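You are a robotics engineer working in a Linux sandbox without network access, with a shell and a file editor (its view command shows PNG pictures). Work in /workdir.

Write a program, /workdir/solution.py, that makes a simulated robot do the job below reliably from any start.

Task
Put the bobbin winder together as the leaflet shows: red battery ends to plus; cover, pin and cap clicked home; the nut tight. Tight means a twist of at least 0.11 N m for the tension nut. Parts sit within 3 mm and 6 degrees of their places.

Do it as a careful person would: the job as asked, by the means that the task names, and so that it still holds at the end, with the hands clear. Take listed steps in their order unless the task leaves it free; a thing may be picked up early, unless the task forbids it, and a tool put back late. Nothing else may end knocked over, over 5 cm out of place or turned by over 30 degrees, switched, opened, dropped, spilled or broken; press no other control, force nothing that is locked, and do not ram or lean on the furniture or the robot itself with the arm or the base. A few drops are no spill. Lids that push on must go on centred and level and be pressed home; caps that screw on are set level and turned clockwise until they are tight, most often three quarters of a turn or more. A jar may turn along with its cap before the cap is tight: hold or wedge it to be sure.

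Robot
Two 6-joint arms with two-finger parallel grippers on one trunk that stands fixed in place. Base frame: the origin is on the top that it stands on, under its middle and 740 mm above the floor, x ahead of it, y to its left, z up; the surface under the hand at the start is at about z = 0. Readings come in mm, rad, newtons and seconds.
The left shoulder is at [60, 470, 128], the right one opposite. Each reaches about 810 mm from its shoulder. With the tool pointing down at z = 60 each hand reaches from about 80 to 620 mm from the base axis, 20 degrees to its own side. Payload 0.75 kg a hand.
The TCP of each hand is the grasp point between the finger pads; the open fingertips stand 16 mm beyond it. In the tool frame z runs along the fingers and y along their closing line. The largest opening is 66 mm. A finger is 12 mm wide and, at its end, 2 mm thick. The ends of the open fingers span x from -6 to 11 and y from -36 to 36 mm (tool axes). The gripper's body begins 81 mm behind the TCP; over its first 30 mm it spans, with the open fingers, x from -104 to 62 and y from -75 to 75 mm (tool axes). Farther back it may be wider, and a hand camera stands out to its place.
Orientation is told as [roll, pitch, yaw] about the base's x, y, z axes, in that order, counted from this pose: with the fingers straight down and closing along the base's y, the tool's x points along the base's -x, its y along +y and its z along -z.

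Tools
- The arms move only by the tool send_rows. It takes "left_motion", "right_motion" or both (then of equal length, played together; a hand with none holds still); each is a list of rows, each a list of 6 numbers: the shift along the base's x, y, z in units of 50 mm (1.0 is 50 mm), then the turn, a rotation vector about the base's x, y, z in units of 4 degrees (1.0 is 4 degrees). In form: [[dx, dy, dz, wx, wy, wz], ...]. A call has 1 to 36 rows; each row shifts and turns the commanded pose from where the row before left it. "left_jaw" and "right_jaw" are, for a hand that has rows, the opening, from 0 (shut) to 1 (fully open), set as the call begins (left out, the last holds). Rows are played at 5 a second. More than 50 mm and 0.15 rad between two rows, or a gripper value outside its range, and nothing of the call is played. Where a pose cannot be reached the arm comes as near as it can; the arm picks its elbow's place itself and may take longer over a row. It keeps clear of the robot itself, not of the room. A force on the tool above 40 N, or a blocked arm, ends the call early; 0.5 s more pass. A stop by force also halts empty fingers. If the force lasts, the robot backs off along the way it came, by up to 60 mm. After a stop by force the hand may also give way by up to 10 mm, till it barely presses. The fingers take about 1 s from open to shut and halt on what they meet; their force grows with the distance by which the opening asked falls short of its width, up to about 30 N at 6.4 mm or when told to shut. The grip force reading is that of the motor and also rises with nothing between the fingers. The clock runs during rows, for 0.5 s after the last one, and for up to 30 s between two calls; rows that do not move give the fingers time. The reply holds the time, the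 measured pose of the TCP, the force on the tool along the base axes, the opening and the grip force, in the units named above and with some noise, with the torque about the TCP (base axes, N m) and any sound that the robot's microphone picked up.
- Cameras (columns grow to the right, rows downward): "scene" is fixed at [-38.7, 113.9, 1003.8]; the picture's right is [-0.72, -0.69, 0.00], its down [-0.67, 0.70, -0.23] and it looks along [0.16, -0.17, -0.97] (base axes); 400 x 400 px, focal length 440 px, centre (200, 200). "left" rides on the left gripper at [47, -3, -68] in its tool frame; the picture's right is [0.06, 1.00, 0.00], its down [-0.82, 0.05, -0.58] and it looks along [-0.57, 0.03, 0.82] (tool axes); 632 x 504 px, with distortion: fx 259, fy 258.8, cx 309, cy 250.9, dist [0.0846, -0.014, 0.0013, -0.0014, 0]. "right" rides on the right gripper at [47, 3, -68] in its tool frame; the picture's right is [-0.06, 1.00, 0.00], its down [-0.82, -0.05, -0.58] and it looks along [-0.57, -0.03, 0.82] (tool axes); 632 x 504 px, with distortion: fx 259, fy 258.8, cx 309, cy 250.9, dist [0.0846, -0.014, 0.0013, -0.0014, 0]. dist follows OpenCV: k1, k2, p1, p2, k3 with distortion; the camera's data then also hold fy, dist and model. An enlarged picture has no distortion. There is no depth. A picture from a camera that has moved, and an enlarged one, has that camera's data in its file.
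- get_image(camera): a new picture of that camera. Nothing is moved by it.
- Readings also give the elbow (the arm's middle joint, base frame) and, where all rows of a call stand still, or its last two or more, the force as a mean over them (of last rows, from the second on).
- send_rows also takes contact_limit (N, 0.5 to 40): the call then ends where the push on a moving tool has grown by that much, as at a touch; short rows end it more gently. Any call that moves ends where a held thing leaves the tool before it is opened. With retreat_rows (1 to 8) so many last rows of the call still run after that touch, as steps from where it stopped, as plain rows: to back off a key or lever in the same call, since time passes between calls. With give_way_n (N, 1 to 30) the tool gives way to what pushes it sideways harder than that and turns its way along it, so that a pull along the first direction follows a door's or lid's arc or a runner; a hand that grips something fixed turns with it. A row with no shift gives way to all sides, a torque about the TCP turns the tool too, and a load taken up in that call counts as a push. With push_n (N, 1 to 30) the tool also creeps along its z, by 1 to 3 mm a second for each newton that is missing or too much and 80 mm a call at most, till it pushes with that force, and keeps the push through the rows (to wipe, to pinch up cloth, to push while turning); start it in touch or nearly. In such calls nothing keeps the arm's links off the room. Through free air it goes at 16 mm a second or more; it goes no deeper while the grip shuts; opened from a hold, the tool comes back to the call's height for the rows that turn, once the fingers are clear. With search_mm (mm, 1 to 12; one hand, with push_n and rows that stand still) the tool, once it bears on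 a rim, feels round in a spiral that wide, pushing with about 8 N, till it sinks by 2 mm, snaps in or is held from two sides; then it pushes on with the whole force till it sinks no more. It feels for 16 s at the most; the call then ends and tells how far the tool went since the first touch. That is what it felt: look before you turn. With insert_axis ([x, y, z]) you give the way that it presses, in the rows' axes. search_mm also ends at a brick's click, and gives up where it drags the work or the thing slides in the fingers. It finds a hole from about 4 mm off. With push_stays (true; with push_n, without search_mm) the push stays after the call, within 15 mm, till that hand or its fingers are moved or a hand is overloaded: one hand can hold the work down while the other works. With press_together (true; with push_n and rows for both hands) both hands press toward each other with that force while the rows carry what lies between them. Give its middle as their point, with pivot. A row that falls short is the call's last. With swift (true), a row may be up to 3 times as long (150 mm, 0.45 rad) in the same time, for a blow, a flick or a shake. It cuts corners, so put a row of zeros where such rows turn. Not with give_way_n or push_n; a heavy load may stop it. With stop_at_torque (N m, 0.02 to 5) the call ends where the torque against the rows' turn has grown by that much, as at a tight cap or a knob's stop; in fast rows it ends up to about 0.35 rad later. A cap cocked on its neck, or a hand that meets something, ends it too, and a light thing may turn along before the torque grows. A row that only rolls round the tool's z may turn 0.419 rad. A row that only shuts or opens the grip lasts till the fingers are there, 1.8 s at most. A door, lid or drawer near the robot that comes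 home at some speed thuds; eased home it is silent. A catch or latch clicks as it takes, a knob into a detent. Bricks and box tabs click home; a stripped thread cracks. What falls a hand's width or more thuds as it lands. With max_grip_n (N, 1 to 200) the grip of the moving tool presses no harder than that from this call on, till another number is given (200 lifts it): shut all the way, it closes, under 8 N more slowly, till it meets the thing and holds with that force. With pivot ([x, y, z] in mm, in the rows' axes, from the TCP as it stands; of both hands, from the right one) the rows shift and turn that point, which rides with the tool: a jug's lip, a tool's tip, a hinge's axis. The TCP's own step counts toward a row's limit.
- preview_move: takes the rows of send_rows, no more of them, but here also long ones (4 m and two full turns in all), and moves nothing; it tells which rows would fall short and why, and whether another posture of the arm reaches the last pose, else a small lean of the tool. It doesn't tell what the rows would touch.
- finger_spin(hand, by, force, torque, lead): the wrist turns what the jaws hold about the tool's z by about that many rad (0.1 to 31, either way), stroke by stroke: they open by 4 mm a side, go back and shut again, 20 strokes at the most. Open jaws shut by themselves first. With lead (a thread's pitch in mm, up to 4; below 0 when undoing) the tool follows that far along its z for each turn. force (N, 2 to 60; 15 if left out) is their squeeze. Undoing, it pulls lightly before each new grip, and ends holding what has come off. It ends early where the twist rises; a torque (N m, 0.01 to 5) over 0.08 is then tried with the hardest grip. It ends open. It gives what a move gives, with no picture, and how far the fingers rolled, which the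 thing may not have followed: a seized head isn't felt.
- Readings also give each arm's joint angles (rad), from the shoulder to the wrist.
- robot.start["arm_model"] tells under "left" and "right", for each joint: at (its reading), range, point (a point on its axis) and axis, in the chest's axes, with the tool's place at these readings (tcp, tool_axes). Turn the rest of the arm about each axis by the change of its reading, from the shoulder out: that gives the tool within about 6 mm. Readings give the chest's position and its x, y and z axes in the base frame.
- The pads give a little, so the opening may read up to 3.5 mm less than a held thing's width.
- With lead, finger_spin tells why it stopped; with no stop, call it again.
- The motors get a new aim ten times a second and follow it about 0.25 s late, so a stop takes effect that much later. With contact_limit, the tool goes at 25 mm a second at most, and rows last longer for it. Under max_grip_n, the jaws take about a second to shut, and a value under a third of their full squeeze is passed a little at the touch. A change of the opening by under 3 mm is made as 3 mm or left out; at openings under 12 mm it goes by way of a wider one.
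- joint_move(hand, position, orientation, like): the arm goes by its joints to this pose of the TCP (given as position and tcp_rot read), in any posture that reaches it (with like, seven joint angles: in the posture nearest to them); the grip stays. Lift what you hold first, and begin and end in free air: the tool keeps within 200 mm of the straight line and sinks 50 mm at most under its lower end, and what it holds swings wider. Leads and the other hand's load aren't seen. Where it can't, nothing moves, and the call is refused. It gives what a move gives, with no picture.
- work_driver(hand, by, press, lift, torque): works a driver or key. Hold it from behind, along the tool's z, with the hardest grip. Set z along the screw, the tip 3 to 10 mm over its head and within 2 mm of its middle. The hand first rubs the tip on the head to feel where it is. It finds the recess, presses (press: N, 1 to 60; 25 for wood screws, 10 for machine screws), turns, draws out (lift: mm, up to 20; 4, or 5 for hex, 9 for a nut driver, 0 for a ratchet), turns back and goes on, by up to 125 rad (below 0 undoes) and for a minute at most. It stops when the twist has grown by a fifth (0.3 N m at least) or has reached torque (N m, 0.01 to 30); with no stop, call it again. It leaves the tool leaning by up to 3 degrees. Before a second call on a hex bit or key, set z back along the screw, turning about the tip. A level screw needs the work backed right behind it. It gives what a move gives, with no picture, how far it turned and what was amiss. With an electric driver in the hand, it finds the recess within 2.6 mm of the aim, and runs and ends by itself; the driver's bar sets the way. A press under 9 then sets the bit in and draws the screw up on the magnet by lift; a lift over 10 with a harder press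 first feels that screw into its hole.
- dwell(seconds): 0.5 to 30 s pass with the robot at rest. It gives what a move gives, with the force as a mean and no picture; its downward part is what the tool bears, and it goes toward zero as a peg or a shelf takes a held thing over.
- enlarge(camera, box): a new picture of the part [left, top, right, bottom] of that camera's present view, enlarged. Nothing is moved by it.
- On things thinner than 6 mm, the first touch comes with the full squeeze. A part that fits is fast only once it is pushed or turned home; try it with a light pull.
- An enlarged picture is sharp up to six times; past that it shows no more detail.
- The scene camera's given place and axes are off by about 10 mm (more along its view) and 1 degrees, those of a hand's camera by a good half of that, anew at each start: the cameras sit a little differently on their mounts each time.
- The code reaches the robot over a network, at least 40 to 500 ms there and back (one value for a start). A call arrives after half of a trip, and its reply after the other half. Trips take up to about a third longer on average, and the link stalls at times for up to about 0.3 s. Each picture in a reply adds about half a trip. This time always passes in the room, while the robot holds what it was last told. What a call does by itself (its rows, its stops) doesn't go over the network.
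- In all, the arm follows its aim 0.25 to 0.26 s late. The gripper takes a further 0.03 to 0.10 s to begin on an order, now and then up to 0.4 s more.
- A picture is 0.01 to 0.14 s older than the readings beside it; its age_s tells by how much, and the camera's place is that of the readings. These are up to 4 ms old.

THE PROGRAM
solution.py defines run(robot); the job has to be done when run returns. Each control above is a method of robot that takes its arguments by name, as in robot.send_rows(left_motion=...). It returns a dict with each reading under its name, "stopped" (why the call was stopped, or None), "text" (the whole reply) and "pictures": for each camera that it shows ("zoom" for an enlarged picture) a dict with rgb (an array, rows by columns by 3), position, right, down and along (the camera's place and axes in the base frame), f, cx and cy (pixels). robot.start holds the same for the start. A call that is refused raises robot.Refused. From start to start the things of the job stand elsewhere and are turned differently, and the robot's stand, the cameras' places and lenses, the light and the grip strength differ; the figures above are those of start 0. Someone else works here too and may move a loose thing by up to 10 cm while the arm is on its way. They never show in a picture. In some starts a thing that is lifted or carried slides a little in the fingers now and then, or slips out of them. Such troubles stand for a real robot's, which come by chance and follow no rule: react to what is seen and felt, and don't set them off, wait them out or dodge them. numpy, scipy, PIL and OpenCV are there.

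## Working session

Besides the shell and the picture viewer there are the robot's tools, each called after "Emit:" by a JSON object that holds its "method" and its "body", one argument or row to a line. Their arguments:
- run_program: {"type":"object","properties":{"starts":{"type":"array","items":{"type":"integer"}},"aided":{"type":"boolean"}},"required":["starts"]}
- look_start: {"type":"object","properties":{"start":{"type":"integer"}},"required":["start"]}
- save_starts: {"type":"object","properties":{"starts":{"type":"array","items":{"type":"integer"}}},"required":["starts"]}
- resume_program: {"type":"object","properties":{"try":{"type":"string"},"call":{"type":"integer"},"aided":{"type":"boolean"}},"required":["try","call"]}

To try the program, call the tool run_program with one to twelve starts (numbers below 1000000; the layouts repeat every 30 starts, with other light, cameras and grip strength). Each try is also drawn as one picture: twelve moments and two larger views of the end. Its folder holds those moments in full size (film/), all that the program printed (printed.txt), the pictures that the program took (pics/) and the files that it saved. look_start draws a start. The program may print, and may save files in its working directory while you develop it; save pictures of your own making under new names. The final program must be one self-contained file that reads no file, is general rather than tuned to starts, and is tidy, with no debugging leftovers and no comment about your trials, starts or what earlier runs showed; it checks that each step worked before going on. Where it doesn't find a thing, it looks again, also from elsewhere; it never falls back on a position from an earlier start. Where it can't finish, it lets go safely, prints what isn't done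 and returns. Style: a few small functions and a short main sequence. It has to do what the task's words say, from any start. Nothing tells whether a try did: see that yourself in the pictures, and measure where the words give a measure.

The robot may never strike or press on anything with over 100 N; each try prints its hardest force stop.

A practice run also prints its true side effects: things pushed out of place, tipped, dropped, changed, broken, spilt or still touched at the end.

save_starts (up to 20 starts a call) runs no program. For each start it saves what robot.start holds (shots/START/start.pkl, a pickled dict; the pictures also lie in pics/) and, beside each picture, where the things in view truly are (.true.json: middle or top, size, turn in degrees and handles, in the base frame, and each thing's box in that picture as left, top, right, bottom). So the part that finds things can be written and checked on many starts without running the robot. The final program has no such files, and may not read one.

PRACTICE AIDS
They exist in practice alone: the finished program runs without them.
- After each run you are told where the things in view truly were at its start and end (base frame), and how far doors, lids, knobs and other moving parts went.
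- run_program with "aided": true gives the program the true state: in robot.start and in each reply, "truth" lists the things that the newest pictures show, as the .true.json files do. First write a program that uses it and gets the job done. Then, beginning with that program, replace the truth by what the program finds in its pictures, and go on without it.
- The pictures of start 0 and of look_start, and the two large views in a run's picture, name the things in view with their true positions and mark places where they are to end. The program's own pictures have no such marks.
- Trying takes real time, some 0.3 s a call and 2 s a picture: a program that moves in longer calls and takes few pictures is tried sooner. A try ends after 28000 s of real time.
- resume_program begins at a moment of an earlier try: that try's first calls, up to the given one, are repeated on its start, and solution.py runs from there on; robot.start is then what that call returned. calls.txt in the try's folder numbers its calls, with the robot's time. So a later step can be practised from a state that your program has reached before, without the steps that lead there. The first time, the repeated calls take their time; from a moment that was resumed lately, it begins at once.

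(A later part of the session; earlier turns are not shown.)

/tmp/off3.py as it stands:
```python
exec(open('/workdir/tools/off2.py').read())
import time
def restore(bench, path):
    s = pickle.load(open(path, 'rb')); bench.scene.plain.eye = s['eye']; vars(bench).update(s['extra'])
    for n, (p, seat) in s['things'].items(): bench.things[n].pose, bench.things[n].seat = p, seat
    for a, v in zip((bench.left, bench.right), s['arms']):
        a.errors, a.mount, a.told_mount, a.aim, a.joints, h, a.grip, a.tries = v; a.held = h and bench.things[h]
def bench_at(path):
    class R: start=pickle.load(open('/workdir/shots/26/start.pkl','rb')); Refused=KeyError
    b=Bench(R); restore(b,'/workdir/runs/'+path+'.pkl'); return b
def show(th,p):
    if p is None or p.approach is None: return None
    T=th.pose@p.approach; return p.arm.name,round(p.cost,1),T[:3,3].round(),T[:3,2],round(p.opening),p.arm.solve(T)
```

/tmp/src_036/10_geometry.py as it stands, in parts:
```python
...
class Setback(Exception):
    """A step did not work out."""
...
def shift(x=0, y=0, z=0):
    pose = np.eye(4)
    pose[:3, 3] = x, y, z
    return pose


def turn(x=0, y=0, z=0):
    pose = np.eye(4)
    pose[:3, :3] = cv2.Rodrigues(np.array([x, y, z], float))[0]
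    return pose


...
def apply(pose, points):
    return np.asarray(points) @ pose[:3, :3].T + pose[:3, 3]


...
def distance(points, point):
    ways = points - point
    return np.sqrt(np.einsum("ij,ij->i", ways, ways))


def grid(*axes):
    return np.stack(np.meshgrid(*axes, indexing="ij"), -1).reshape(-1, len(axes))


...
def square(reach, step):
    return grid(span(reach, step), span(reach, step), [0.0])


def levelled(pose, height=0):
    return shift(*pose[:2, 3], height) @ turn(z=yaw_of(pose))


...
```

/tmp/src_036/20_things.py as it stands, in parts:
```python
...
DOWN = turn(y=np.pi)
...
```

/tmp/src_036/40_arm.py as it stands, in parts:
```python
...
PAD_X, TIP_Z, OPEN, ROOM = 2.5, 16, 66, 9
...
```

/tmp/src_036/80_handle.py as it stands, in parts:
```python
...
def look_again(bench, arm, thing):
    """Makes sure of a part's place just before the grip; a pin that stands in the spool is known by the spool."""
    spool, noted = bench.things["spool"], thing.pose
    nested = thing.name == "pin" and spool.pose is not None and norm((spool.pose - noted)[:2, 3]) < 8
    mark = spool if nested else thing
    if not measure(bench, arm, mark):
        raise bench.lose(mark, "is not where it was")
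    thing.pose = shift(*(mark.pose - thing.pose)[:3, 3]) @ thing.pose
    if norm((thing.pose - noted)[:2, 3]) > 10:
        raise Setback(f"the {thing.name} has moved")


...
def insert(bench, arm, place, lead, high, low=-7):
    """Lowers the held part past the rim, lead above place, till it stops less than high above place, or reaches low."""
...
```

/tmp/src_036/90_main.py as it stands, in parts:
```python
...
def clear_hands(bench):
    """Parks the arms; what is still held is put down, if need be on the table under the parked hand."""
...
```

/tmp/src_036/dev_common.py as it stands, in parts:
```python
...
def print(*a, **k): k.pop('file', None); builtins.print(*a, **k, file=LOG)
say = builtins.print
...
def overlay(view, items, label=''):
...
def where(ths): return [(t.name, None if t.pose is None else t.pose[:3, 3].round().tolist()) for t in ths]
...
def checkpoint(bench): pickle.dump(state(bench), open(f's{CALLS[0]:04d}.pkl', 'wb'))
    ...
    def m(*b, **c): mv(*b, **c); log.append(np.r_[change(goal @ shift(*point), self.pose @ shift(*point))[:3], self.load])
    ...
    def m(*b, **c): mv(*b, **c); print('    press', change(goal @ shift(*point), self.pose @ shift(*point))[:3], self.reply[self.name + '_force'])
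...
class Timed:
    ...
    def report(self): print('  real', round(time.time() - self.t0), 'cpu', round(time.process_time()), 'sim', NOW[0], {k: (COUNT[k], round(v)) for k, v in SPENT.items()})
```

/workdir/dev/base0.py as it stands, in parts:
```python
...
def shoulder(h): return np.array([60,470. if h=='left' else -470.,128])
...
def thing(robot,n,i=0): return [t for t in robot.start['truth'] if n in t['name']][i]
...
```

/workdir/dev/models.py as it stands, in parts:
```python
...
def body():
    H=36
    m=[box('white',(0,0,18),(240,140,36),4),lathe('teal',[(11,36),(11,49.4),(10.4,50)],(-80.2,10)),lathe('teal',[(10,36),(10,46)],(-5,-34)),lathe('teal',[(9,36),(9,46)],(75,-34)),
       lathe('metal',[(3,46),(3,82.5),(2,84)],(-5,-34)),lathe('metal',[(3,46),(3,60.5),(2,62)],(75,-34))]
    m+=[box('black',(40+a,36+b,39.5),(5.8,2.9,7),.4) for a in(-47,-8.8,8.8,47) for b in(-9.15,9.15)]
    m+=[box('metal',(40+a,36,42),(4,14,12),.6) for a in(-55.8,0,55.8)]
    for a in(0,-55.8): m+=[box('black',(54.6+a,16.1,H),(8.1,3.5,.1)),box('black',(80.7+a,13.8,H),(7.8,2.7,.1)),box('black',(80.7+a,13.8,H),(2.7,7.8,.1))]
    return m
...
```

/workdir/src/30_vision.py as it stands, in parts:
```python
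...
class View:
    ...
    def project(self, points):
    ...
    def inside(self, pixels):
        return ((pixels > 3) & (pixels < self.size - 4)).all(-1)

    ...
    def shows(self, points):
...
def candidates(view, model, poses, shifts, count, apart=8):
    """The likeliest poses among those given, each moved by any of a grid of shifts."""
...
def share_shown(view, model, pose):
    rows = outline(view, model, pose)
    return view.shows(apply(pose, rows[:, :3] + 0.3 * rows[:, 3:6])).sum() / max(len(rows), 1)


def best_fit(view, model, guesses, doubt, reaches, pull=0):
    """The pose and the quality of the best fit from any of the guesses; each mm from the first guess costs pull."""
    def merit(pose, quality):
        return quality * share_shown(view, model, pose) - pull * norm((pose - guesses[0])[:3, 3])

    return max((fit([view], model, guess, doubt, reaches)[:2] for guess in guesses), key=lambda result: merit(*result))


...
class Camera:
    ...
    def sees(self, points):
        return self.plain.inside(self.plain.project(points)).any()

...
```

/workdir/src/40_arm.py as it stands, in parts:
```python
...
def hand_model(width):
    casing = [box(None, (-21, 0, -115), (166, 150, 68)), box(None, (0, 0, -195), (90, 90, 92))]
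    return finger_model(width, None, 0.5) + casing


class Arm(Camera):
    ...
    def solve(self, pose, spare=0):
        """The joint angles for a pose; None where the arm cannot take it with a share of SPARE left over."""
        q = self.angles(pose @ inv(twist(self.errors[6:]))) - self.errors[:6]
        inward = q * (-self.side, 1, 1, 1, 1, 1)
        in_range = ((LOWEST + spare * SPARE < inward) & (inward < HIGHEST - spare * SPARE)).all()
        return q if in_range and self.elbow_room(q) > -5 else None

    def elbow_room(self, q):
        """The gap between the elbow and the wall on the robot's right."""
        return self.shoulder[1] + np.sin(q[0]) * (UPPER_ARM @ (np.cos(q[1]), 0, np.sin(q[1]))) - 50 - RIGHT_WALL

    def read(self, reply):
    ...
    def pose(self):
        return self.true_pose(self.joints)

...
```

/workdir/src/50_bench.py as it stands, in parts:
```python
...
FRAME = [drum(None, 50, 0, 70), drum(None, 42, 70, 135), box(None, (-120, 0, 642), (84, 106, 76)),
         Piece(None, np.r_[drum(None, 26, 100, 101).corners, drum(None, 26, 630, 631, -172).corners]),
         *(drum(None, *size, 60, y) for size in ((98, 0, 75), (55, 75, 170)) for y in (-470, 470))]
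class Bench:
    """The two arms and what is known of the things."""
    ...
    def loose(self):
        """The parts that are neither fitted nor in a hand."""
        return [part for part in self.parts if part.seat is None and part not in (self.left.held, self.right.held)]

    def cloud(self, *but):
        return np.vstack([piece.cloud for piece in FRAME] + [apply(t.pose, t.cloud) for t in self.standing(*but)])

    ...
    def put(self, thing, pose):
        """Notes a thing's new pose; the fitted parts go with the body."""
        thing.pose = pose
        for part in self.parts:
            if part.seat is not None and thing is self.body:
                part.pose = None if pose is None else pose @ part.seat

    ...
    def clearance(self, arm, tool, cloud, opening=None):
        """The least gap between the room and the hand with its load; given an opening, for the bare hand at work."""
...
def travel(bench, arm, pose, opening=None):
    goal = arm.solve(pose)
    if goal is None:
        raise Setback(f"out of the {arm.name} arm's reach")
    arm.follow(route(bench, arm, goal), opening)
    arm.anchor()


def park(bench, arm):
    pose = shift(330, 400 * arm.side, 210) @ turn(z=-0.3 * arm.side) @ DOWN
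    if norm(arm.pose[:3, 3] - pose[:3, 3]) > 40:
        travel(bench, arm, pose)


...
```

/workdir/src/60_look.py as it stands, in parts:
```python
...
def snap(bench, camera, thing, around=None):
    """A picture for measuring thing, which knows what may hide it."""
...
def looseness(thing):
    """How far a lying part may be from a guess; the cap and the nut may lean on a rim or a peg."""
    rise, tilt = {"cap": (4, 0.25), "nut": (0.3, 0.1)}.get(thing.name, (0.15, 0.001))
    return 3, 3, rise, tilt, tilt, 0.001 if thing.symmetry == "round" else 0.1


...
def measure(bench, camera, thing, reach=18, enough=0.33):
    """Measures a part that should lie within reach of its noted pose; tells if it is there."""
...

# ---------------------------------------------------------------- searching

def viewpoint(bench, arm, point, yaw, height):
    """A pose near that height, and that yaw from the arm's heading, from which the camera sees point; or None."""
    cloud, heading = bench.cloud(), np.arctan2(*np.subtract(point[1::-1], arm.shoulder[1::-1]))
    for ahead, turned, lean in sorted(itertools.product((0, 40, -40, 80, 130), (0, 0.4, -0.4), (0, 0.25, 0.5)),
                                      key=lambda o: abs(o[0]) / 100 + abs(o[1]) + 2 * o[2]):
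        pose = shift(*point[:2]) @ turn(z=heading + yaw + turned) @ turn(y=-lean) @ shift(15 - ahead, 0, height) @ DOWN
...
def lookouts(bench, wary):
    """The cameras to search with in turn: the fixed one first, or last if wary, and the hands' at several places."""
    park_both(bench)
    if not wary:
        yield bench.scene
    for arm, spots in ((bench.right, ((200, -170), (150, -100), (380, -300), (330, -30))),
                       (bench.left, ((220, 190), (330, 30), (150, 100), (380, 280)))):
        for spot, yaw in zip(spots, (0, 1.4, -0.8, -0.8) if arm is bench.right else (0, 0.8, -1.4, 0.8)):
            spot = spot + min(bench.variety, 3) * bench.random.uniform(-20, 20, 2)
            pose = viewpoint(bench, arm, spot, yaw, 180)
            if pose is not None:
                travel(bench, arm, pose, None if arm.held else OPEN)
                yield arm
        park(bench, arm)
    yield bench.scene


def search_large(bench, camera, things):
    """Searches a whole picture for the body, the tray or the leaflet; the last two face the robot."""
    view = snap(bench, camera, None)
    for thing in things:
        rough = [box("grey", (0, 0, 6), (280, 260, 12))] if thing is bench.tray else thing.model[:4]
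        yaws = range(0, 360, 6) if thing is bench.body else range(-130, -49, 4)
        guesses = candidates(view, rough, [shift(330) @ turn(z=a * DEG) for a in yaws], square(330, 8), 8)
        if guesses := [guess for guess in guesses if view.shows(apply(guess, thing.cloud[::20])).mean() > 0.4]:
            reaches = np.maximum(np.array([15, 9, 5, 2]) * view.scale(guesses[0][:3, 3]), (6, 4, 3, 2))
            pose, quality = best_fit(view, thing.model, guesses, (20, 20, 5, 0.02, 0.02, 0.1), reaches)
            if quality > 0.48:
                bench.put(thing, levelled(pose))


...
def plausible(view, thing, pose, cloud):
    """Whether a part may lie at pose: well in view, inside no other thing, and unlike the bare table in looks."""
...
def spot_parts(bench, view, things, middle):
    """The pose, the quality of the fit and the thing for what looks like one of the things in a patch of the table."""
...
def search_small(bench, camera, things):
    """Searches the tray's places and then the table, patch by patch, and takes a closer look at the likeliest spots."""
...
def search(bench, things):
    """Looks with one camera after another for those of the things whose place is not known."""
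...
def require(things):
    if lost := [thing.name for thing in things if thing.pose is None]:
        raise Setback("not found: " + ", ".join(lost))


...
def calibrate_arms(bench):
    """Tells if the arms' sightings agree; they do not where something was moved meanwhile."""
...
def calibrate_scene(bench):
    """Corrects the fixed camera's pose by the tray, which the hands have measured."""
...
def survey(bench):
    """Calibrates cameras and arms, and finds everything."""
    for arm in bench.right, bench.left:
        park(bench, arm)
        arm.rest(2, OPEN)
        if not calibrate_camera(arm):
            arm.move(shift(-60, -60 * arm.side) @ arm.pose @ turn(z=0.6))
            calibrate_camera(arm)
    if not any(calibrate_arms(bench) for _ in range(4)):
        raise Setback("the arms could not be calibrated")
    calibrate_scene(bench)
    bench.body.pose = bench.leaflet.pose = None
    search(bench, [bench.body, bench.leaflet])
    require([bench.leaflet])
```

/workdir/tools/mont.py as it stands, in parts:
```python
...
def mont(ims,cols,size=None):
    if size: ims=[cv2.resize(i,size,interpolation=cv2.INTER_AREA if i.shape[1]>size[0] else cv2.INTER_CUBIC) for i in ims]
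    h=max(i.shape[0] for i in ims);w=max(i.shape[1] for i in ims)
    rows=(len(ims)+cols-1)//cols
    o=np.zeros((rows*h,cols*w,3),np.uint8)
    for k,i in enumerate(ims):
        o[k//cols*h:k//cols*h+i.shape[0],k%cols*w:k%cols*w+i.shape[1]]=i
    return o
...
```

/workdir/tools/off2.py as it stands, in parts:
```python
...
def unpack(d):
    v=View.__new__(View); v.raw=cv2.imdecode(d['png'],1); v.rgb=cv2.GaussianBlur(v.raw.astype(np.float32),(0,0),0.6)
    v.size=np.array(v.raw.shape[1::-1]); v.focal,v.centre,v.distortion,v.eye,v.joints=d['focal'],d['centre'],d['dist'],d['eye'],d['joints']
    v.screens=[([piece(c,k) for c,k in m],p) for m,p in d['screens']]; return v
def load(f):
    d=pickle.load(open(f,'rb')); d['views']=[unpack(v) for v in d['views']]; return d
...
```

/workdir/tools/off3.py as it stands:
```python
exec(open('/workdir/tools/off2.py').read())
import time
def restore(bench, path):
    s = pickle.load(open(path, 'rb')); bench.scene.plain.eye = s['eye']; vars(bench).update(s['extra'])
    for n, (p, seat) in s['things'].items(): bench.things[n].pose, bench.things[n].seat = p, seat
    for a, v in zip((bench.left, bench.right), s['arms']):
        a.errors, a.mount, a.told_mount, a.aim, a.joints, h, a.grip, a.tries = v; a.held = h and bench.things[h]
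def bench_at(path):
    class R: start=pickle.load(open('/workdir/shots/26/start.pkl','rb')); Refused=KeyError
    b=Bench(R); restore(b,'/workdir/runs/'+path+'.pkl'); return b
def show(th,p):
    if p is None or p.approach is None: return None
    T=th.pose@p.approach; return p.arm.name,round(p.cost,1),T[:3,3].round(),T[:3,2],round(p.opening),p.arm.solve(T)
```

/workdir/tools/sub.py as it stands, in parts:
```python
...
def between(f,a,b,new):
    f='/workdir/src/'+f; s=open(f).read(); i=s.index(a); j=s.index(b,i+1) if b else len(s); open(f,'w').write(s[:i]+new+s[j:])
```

```bash
cd /workdir; cat > /tmp/p16.py <<'EOF'
exec(open('/workdir/tools/off3.py').read())
import json
def truth(n):
    T={}
    for f in glob.glob(f'/workdir/shots/{n%30}/pics/*.true.json'):
        j=json.load(open(f)); 
        for t in (j if isinstance(j,list) else j.get('things',j.get('truth'))): T[t['name']]=t
    return T
for key in ('leaflet','winder body','tray'):
    A=[]
    for n in range(30):
        t=[t for k,t in truth(n).items() if key in k]
        if t: A.append([*t[0]['centre'][:2],[v for k,v in t[0].items() if 'turn' in k or 'yaw' in k][0]])
    A=np.array(A); print(key,len(A),A.min(0),A.max(0))
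b=bench_at('036_start91/s0088') if glob.glob('/workdir/runs/036_start91/s0088.pkl') else bench_at('036_start96/s0088'); ims=[]
th=b.things['spool']; pos=np.array((8,-218,0)); P=shift(*pos); seen=set()
for f in sorted(glob.glob(f'/workdir/runs/036_start91/t*.pkl')):
    d=pickle.load(open(f,'rb'))
    if d['around'] is None or dict(d['marks'])['spool'] is not None: continue
    mid=d['around'].mean(0)
    if np.abs(mid[:2]-pos[:2]).max()>93: continue
    v=unpack(d['view']); key=tuple(v.eye[:3,3].round(-1))
    if key in seen or not v.inside(v.project(P[:3,3])): continue
    seen.add(key)
    for k,p in d['marks']: b.things[k].pose=p
    p,q=best_fit(v,th.model,[P,*candidates(v,th.model,[P],square(15,1),3)],looseness(th),(8,5,3,2))
    found=[(pp[:3,3].round().tolist(),round(float(qq),2)) for pp,qq,t in spot_parts(b,v,[th],mid*(1,1,0))]
    print(f[-8:-4],d['cam'],'q',round(q,2),p[:3,3],'shown',round(share_shown(v,th.model,p),2),'plaus',plausible(v,th,p,b.cloud()),found)
    ims.append(cv2.resize(overlay(v,[(th.model,p,(255,0,255))],f[-8:-4]),(480,400)))
cv2.imwrite('/tmp/m.png',mont(ims[:6],3))
EOF
python /tmp/p16.py; grep -n "spool" runs/036_start91/log.txt | cut -c1-150 | head -40
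```

```text
leaflet 30 [443. -80. -95.] [582.  75. -84.]
winder body 30 [ 115.  104. -179.] [305. 220. 137.]
tray 30 [ 191. -240. -101.] [ 306. -140.  -81.]
t004 scene q 0 [   8. -218.    0.] shown 0.0 plaus False []
t038 right q 0.82 [   9.8  -223.72   -0.  ] shown 0.12 plaus False []
t091 left q 0 [   8. -218.    0.] shown 0.0 plaus False []
t213 left q 0.61 [  17.   -224.42   -0.01] shown 1.0 plaus True [([17.0, -225.0, -0.0], 0.6), ([17.0, -224.0, -0.0], 0.64), ([15.0, -229.0, -0.0], 0.35), ([17.0, -223.0, 0.0], 0.57)]
33:search_small scene [('first battery', [213.0, -149.0, 8.0]), ('second battery', [158.0, -151.0, 8.0]), ('cover', [186.0, -257.0, 8.0]), ('pin', [34
34:search_small right [('spool', None)] t=151 cpu=49 call=103
35:search_small right [('spool', None)] t=163 cpu=51 call=113
36:search_small right [('spool', None)] t=177 cpu=52 call=122
37:search_small right [('spool', None)] t=185 cpu=53 call=133
38:search_small left [('spool', None)] t=199 cpu=59 call=156
39:search_small left [('spool', None)] t=215 cpu=60 call=168
40:search_small left [('spool', None)] t=226 cpu=62 call=179
41:search_small left [('spool', None)] t=242 cpu=63 call=186
42:search_small scene [('spool', None)] t=247 cpu=67 call=208
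103:SETBACK not found: spool
104:Trying again: not found: spool.
105:search_small scene [('spool', None)] t=522 cpu=87 call=379
106:search_small right [('spool', None)] t=537 cpu=90 call=396
107:search_small right [('spool', None)] t=549 cpu=92 call=406
108:search_small right [('spool', None)] t=564 cpu=93 call=415
109:search_small right [('spool', None)] t=571 cpu=95 call=427
110:search_small left [('spool', None)] t=586 cpu=99 call=450
111:search_small left [('spool', None)] t=601 cpu=101 call=463
112:  [045] measure l spool q=0.45 s=1.0 at (16.9,-224.1,-0.1) tilt 0.0 d=(-0.1,0.2,-0.1,0,0,0)
113:search_small left [('spool', [17.0, -224.0, -0.0])] t=612 cpu=104 call=477
115:take relay right spool 7.3 lean 30 t=624 cpu=106
116:  [046] measure r spool q=0.42 s=1.0 at (12,-218.9,-0.1) tilt 0.0 d=(-4.9,5.2,0,0,0,0)
121:  [047] measure_held r spool q=0.85 s=1.0 at (268.8,-13.7,42.5) tilt 2.0 d=(2,-0.3,2.9,-0.1,-1.9,-0.1)
132:  [050] measure r spool q=0.66 s=0.9 at (266.4,-11.6,0) tilt 0.0 d=(-0.3,0,0,0,0,0)
136:  [051] measure l spool q=0.79 s=0.9 at (268.2,-11.8,0.3) tilt 0.0 d=(1.8,0.2,0.3,0,0,0)
171:-- advance spool call 638 t=896
172:take fit left spool 1.0 lean 0 t=896 cpu=118
173:  [062] measure l spool q=0.64 s=1.0 at (267.6,-9.8,0.7) tilt 0.0 d=(-1.1,1.8,0.4,0,0,0)
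176:-- advance spool call 647 t=913
178:  [063] measure_held l spool q=0.73 s=1.0 at (351.5,142,172.8) tilt 0.6 d=(1.3,-0.1,0.9,-0.3,-1.2,-0.1)
182:  [066] measure l spool q=0.63 s=1.0 at (352.2,143.9,56) tilt 0.3 d=(-1,0.8,0,0,-0.1,0)
183:install spool  t=959 cpu=120 call=681
```

View /tmp/m.png

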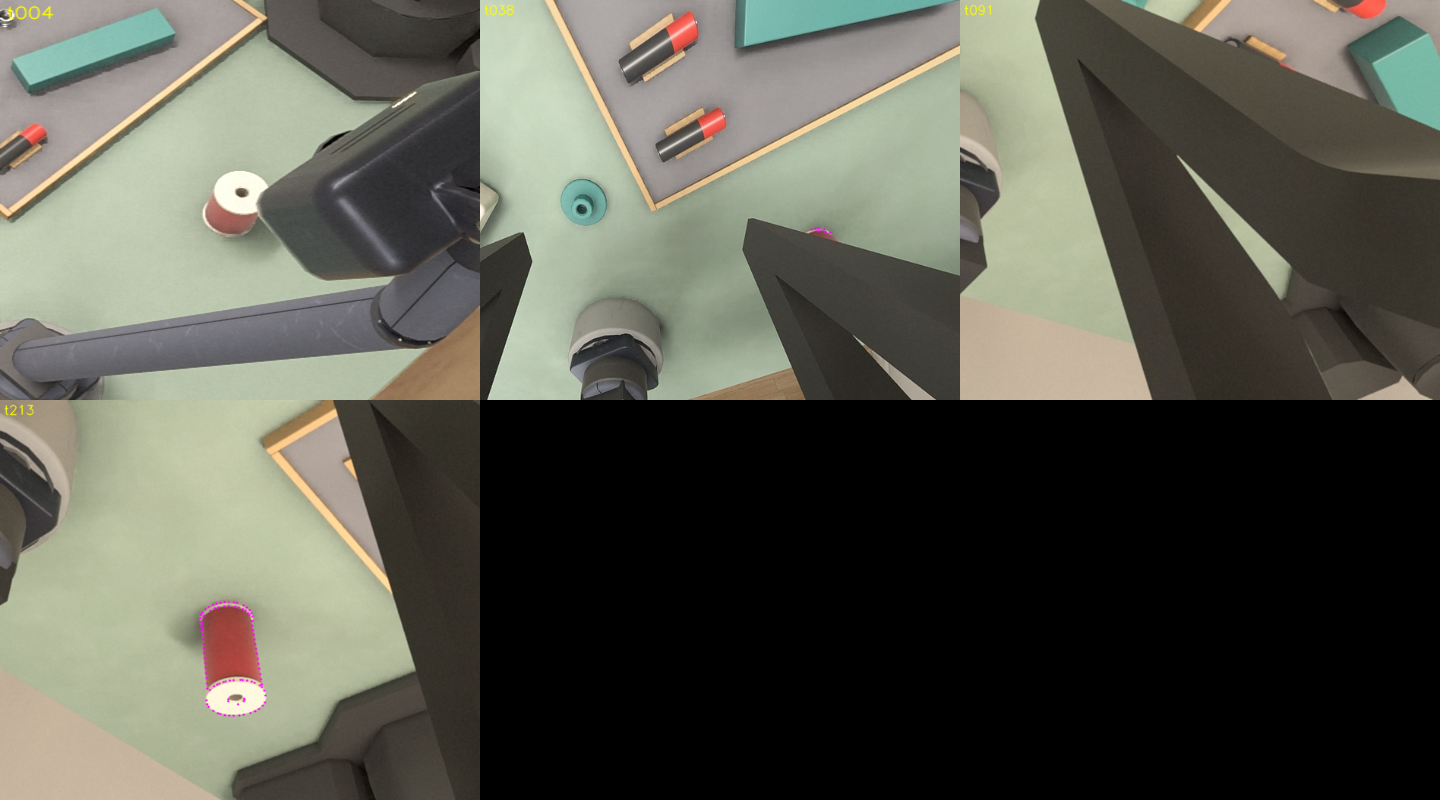

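```bash
cd /workdir; cat > /tmp/p17.py <<'EOF'
exec(open('/workdir/tools/off3.py').read())
b=bench_at('036_start96/s0088')
for t in b.things.values(): t.pose=None
for a in b.arms: a.errors[:]=0
G=grid(np.arange(-40,541,20.),np.arange(-440,361,20.),[5]); G=G[(norm(G[:,:2],axis=1)>70)&(distance(G[:,:2],np.array([60,-470]))>120)&(distance(G[:,:2],np.array([60,470]))>120)]
def view(a,pose):
    v=a.plain; v.eye=pose@a.mount; v.screens=[(hand_model(66)[:4],pose),(FRAME,np.eye(4))]; return v
def cover(a,pose):
    v=view(a,pose); ok=np.ones(len(G),bool)
    for d in ((15,0,0),(-15,0,0),(0,15,0),(0,-15,0)): ok&=v.shows(G+d)
    r=G-v.eye[:3,3]; return ok&(norm(r[:,:2],axis=1)<1.15*-r[:,2])
def pic(C):
    im=np.zeros((30,41),int)-1
    for g,c in zip(G,C): im[29-int((g[0]+40)/20),40-int((g[1]+440)/20)]=c
    print('\n'.join(''.join(' ' if c<0 else '.' if c==0 else str(min(c,9)) for c in r) for r in im))
if __name__=='__main__':
    C=0
    for arm, spots in ((b.right, ((200, -170), (150, -100), (380, -300), (330, -30))),(b.left, ((220, 190), (330, 30), (150, 100), (380, 280)))):
        for spot, yaw in zip(spots, (0, 1.4, -0.8, -0.8) if arm is b.right else (0, 0.8, -1.4, 0.8)):
            C=C+cover(arm,viewpoint(b,arm,spot,yaw,180))
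    print('old',(C>0).mean(),(C>1).mean()); pic(C)
    opts=[]
    for a in b.arms:
        for x,y,yaw in itertools.product((120,180,240,300,360),np.array((60,120,180,240,300))*a.side,np.arange(-2,2.1,.5)):
            heading=np.arctan2(y-a.shoulder[1],x-a.shoulder[0]); P=shift(x,y,300)@turn(z=heading+yaw)@shift(15)@DOWN
            if a.solve(P,2) is not None and b.clearance(a,P,b.cloud(),OPEN)>25: opts.append((a.name,x,int(y),float(yaw),cover(a,P)))
    print(len(opts)); W=np.where((G[:,0]<440)&(G[:,1]>-380)&(G[:,1]<280),1,.3); C=np.zeros(len(G)); ch=[]
    val=lambda C:(W*(1-.3**C)).sum()/W.sum()
    for k in range(6):
        o=max(opts,key=lambda o:val(C+o[4])); C=C+o[4]; ch.append(o); print(o[:4],(C>0).mean(),(C>1).mean())
    for it in range(3):
        for k in range(6):
            C=C-ch[k][4]; ch[k]=max(opts,key=lambda o:val(C+o[4])); C=C+ch[k][4]
    print([o[:4] for o in ch],(C>0).mean(),(C>1).mean()); pic(C.astype(int))
EOF
time python /tmp/p17.py
```

```text
old 0.7752613240418118 0.43989547038327526
1111111......23222222222111.....111111111
111111.....12333222222322111....111111111
1111111...11233322222232111111.111111111.
11111121.111123222222212111222211111111..
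111122332111113222222211113333321111111..
111223332221114222222211123333331111111..
11123333322222332222221222333333211111111
11122333432223233222211122333333211111111
11222334433323333323321222444433211111111
11222234422233333343322222334432221111111
11222233333333333444332222333322221111111
11121113333333333444333223333211111111111
...111112223333455555433333211111...11111
....1111122223335666643322211111.......11
.....111112333444444433233111111.........
.....11111123334444443333211111..........
......1111233334433333333321111..........
.......12223333333333333332221...........
.......222233322222233333322221..........
.....1112223333222211222222221111......  
...1111112222222211112222222211111....   
...1111112222222221122222222111111...    
 ..1111111222222223322222222111111..     
 ..1111111.222222344322222211111111.     
 ..111111..122223   333222..1111111.     
 ..11111....2223     33221...111111.     
 ..1111.....111       222.....11111.     
...111......111       111......111...    
....1.......111       111.............   
............1111     11111.............  
271
('right', 300, -120, 1.5) 0.47473867595818814 0.0
('right', 180, -60, -1.0) 0.6750871080139372 0.31097560975609756
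('right', 180, -60, -0.5) 0.7822299651567944 0.44337979094076657
('right', 300, -120, 2.0) 0.8344947735191638 0.5505226480836237
('left', 300, 300, -1.0) 0.9277003484320557 0.6332752613240418
('right', 240, -180, -2.0) 0.975609756097561 0.764808362369338
[('right', 180, -120, 2.0), ('right', 180, -120, -2.0), ('left', 240, 300, -1.0), ('left', 180, 60, 0.5), ('left', 240, 300, -0.5), ('right', 240, -180, -2.0)] 0.9912891986062717 0.8493031358885017
1122222222111113111332111111.11....1111..
112223322221113221133222111111111.111111.
11233332222112322223332222112111112111111
11233332222222222233332222212111122211111
11233332222323222343332222222111222221111
11233332222332222244333222233312222222111
12233333333332222344333222233322222222211
12233333333323223334433322333332222222221
12233333333233333334533333333333222222222
12233333333333333444553333333333322222222
12333333333344444444453333333333322222222
12233333333334444444453333333333332222222
12223333333333444444443333333333332222222
22222333333333344444445333333333222222221
22222233333333334444444333333222222222111
2222222333333334455555544443333333332221.
22222222344444444455555344333333333221111
12222222244444444445554343333333332222111
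12222222334433333334454333333333333222211
112222233334333333334433333333333333332  
11222223333323333333343333444333333333   
1122223333333233333333333334444333333    
 11222333223332333333223333444444333     
 11223333222233233333222333344444443     
 1112333322222322   3222233334444443     
 111233332222222     222223334443323     
 11112333222222       22222333443322     
111112333222222       122222333433222    
111112233222221       1222222323222222   
1111112233221111     111222111223222222  
real	0m3.180s
user	0m3.292s
sys	0m0.060s
```

```bash
cd /workdir; cat > /tmp/p18.py <<'EOF'
__name__='x'
exec(open('/tmp/p17.py').read())
def pose_of(a,x,y,z,yaw,lean): return shift(x,y*a.side,z)@turn(z=yaw*a.side)@turn(y=-lean)@DOWN
Ls=[shift(x,y)@turn(z=-np.pi/2) for x in (443,510,582) for y in (-80,0,75)]
for a in b.arms:
    o=[]
    for x,y,z,yaw,lean in itertools.product((180,220,260,300),(100,160,220,280),(300,340),(0,-.3,-.6,-.9),(.3,.5,.7,.9)):
        P=pose_of(a,x,y,z,yaw,lean)
        if a.solve(P,2) is None or b.clearance(a,P,b.cloud(),OPEN)<25: continue
        v=view(a,P); s=[share_shown(v,TH['leaflet'].model,L) for L in Ls]; o.append((round(min(s),2),round(np.mean(s),2),x,y,z,yaw,lean))
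    o.sort(key=lambda r:-r[0]-r[1]); print(a.name,len(o),*[tuple(map(float,r)) for r in o[:8]],sep='\n')
# symmetric triples
opts=[]
for x,y,yaw in itertools.product((160,200,240,280,320),(60,120,180,240,300),np.arange(-3,3.1,.4).round(1)):
    Ps=[pose_of(a,x,y,300,yaw,0) for a in b.arms]
    if all(a.solve(P,2) is not None and b.clearance(a,P,b.cloud(),OPEN)>25 for a,P in zip(b.arms,Ps)): opts.append((x,y,float(yaw),sum(cover(a,P).astype(int) for a,P in zip(b.arms,Ps))))
W=np.where((G[:,0]<440)&(G[:,1]>-380)&(G[:,1]<280),1,.3); val=lambda C:(W*(1-.3**C)).sum()/W.sum()
ch=[opts[0]]*3; C=sum(o[3] for o in ch)
for it in range(4):
    for k in range(3):
        C=C-ch[k][3]; ch[k]=max(opts,key=lambda o:val(C+o[3])); C=C+ch[k][3]
print(len(opts),[o[:3] for o in ch],(C>0).mean(),(C>1).mean()); pic(C)
EOF
time python /tmp/p18.py
```

```text
left
332
(0.86, 0.9, 180.0, 280.0, 340.0, -0.9, 0.7)
(0.84, 0.9, 260.0, 280.0, 340.0, -0.9, 0.5)
(0.83, 0.89, 220.0, 280.0, 300.0, -0.9, 0.7)
(0.82, 0.9, 220.0, 280.0, 340.0, -0.9, 0.7)
(0.82, 0.88, 220.0, 280.0, 340.0, -0.9, 0.5)
(0.82, 0.87, 180.0, 280.0, 300.0, -0.9, 0.7)
(0.81, 0.87, 180.0, 280.0, 340.0, -0.9, 0.5)
(0.81, 0.87, 260.0, 220.0, 340.0, -0.9, 0.5)
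right
126
(0.79, 0.86, 300.0, 220.0, 340.0, -0.9, 0.3)
(0.8, 0.84, 260.0, 160.0, 340.0, -0.6, 0.5)
(0.78, 0.81, 220.0, 100.0, 340.0, -0.6, 0.3)
(0.77, 0.82, 260.0, 160.0, 300.0, -0.6, 0.5)
(0.75, 0.83, 260.0, 100.0, 340.0, -0.3, 0.5)
(0.78, 0.8, 260.0, 160.0, 340.0, -0.3, 0.5)
(0.76, 0.82, 300.0, 220.0, 300.0, -0.9, 0.3)
(0.76, 0.81, 260.0, 100.0, 300.0, -0.3, 0.5)
229 [(240, 120, 0.6), (280, 300, -1.4), (240, 120, 2.6)] 0.9886759581881533 0.8527874564459931
112222221111111121.1111111122222222111111
1222222211111112221111111111222222221111.
2222222211121122222311111111222222222111.
2222222211121222234322111111222222222211.
2222222211122222244432212211222222222221.
2222222222233222344433223211222222232222.
33322222222332233444333333222222233333211
33333222222333334444433333222223333333321
33333333222333334444433333222333333333311
33333333332333334444433333233333333332211
33333333333433334444443333333333333322211
33333333333334344444443433333333333222111
22333333333333454444454333333333332222111
22333333333333355545553333333333332222111
22233333333333345665443333333333333222111
22333333333333355665543333333333333332221
22333333333333455545554333333333333332111
22223333333344445444554443333333332221111
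12223333334333323444433334333333332221111
122333333333332233222233334333333322111  
12233333344332222222222234443333333211   
1333333334442222222222222444333333331    
 23333333433222222222222334433333333     
 23333333333322222222223333333333332     
 2333332233332222   2223333323333332     
 233332223333321     123333322233332     
 22332222333332       22333322223332     
111222222333332       223333222223111    
111122222333331       122333222222111.   
.11111122233331.     .12233222221111...  
real	0m8.997s
user	0m9.121s
sys	0m0.060s
```

```bash
cd /workdir; cat > /tmp/e5.py <<'EOF'
import sys; sys.path.insert(0,'/workdir/tools'); from sub import *
between('60_look.py','''    for arm, spots in ((bench.right, ((200, -170)''','''        park(bench, arm)
    yield bench.scene''','''    for arm in bench.right, bench.left:
        for lookout in LOOKOUTS:
            x, y, yaw, lean = lookout + min(bench.variety, 3) * bench.random.uniform(-1, 1, 4) * (15, 15, 0.12, 0.03)
            pose = shift(x, y * arm.side, 310) @ turn(z=yaw * arm.side) @ turn(y=-lean) @ DOWN
            if arm.solve(pose, 1) is not None:
                travel(bench, arm, pose, None if arm.held else OPEN)
                yield arm
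''')
sub('60_look.py','''# ---------------------------------------------------------------- searching

''','''# ---------------------------------------------------------------- searching

# Where the left hand searches from, and the right one mirrored: x, y, the yaw, and the lean toward the far side.
LOOKOUTS = (240, 120, 0.6, 0), (260, 180, -0.65, 0.5), (280, 300, -1.4, 0), (240, 120, 2.6, 0)


''')
sub('60_look.py','''            if quality > 0.48:
                bench.put(thing, levelled(pose))
''','''            # A piece of the leaflet also fits its printed frames, so most of it has to be seen.
            whole = thing is not bench.leaflet or quality * share_shown(view, thing.model, pose) > 0.45
            if quality > 0.48 and (whole or bench.variety > 1):
                bench.put(thing, levelled(pose))
''')
between('60_look.py','''    if not any(calibrate_arms(bench) for _ in range(4)):''',None,'''    for bench.variety in range(4):
        if calibrate_arms(bench):
            break
    else:
        raise Setback("the arms could not be calibrated")
    calibrate_scene(bench)
    bench.body.pose = bench.leaflet.pose = None
    for bench.variety in range(3):
        search(bench, [bench.body, bench.leaflet])
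    require([bench.leaflet])
''')
sub('80_handle.py','''    if not measure(bench, arm, mark):
''','''    if not (measure(bench, arm, mark) or measure(bench, arm, mark, 32, 0.55)):
''')
EOF
python /tmp/e5.py; cat > src/dev_t6.py <<'EOF'

def run(robot):
    robot = Timed(robot)
    bench = Bench(robot)
    try:
        survey(bench); bench.variety = 0
        search_small(bench, bench.scene, bench.loose()); checkpoint(bench); print('GATHER', TILE[0])
        for camera in lookouts(bench, True):
            if camera is bench.scene: break
            snap(bench, camera, None); print('lookout', camera.name, TILE[0], camera.pose[:3, 3], NOW[0])
            for middle in grid(np.arange(20, 600, 180), np.arange(-420, 320, 180), [0]):
                near = [p for p in bench.parts if p.pose is not None and np.abs(p.pose[:2, 3] - middle[:2]).max() < 90]
                if near and camera.sees(middle + square(50, 50)):
                    snap(bench, camera, None, middle + grid((-120, 120), (-120, 120), (0, 20)))
        clear_hands(bench)
    except Exception as e:
        print(traceback.format_exc()); say('failed', repr(e))
    robot.report()
EOF
tools/build.sh t6; cat > /tmp/p19.py <<'EOF'
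exec(open('/workdir/tools/off3.py').read())
b=bench_at('036_start96/s0088')
for a in b.arms:
    for lo in LOOKOUTS:
        ok=[]
        for var in (0,1,3):
            n=0
            for k in range(40):
                x,y,yaw,lean=lo+var*b.random.uniform(-1,1,4)*(15,15,.12,.03)
                n+=a.solve(shift(x,y*a.side,310)@turn(z=yaw*a.side)@turn(y=-lean)@DOWN,1) is not None
            ok.append(n)
        x,y,yaw,lean=lo; P=shift(x,y*a.side,310)@turn(z=yaw*a.side)@turn(y=-lean)@DOWN
        print(a.name,lo,ok,a.solve(P),b.clearance(a,P,b.cloud(),OPEN))
EOF
python /tmp/p19.py
```

```text
1881 solution.py
left (240, 120, 0.6, 0) [40, 40, 40] [-1.09  0.17  1.08 -0.02  1.89 -1.69] 30
left (260, 180, -0.65, 0.5) [40, 40, 40] [-1.08 -0.3   1.68  0.19  1.3  -0.44] 30
left (280, 300, -1.4, 0) [40, 40, 40] [-0.66 -0.23  1.54 -0.01  1.83  0.74] 30
left (240, 120, 2.6, 0) [40, 40, 36] [-1.1   0.16  1.09 -0.01  1.89  2.58] 30
right (240, 120, 0.6, 0) [40, 40, 40] [ 1.11  0.17  1.08 -0.04  1.9   1.72] 30
right (260, 180, -0.65, 0.5) [40, 32, 28] [ 1.1  -0.29  1.69 -0.24  1.31  0.46] -10.451966541224692
right (280, 300, -1.4, 0) [40, 40, 37] [ 0.68 -0.23  1.55 -0.04  1.84 -0.71] 30
right (240, 120, 2.6, 0) [40, 40, 33] [ 1.12  0.17  1.09 -0.05  1.9  -2.56] 30
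```

```bash
cd /workdir; cat > /tmp/p20.py <<'EOF'
__name__='x'
exec(open('/tmp/p17.py').read())
def pose_of(a,x,y,z,yaw,lean): return shift(x,y*a.side,z)@turn(z=yaw*a.side)@turn(y=-lean)@DOWN
Ls=[shift(x,y)@turn(z=-np.pi/2) for x in (443,510,582) for y in (-80,0,75)]
o=[]
for x,y,yaw,lean in itertools.product((240,260,280,300,320),(100,130,160,190,220),(-.2,-.4,-.6,-.8),(.4,.5,.6,.7)):
    Ps=[pose_of(a,x,y,310,yaw,lean) for a in b.arms]
    if any(a.solve(P,2) is None or b.clearance(a,P,b.cloud(),OPEN)<29 for a,P in zip(b.arms,Ps)): continue
    s=[share_shown(view(a,P),TH['leaflet'].model,L) for a,P in zip(b.arms,Ps) for L in Ls]
    o.append((round(min(s),2),round(np.mean(s),2),x,y,yaw,lean,round(b.right.elbow_room(b.right.solve(Ps[1]))),round(b.clearance(b.left,Ps[0],apply(Ls[2],TH['leaflet'].cloud),OPEN))))
o.sort(key=lambda r:-r[0]-r[1]); print(*[tuple(map(float,r)) for r in o[:14]],sep='\n')
EOF
python /tmp/p20.py
```

```text
(0.76, 0.82, 240.0, 130.0, -0.4, 0.5, 45.0, 30.0)
(0.76, 0.82, 280.0, 190.0, -0.8, 0.4, 13.0, 30.0)
(0.75, 0.82, 240.0, 160.0, -0.6, 0.4, 22.0, 30.0)
(0.74, 0.83, 260.0, 160.0, -0.6, 0.5, 14.0, 30.0)
(0.75, 0.81, 240.0, 100.0, -0.4, 0.5, 74.0, 30.0)
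(0.73, 0.83, 300.0, 190.0, -0.8, 0.4, 23.0, 30.0)
(0.73, 0.82, 240.0, 130.0, -0.6, 0.5, 32.0, 30.0)
(0.75, 0.79, 240.0, 130.0, -0.2, 0.5, 61.0, 30.0)
(0.74, 0.8, 240.0, 160.0, -0.4, 0.5, 18.0, 30.0)
(0.72, 0.82, 260.0, 160.0, -0.6, 0.4, 29.0, 30.0)
(0.74, 0.8, 280.0, 190.0, -0.6, 0.4, 16.0, 30.0)
(0.74, 0.79, 260.0, 130.0, -0.2, 0.5, 66.0, 30.0)
(0.72, 0.81, 260.0, 130.0, -0.4, 0.5, 51.0, 30.0)
(0.74, 0.79, 260.0, 160.0, -0.4, 0.5, 24.0, 30.0)
```

```bash
cd /workdir; cat > /tmp/e6.py <<'EOF'
import sys; sys.path.insert(0,'/workdir/tools'); from sub import *
sub('60_look.py','(260, 180, -0.65, 0.5)','(240, 130, -0.4, 0.5)')
sub('60_look.py','''            if arm.solve(pose, 1) is not None:
                travel(bench, arm, pose, None''','''            if arm.solve(pose, 1) is not None and bench.clearance(arm, pose, bench.cloud()) > 20:
                travel(bench, arm, pose, None''')
EOF
python /tmp/e6.py; tools/build.sh t6
```

```text
1881 solution.py
```

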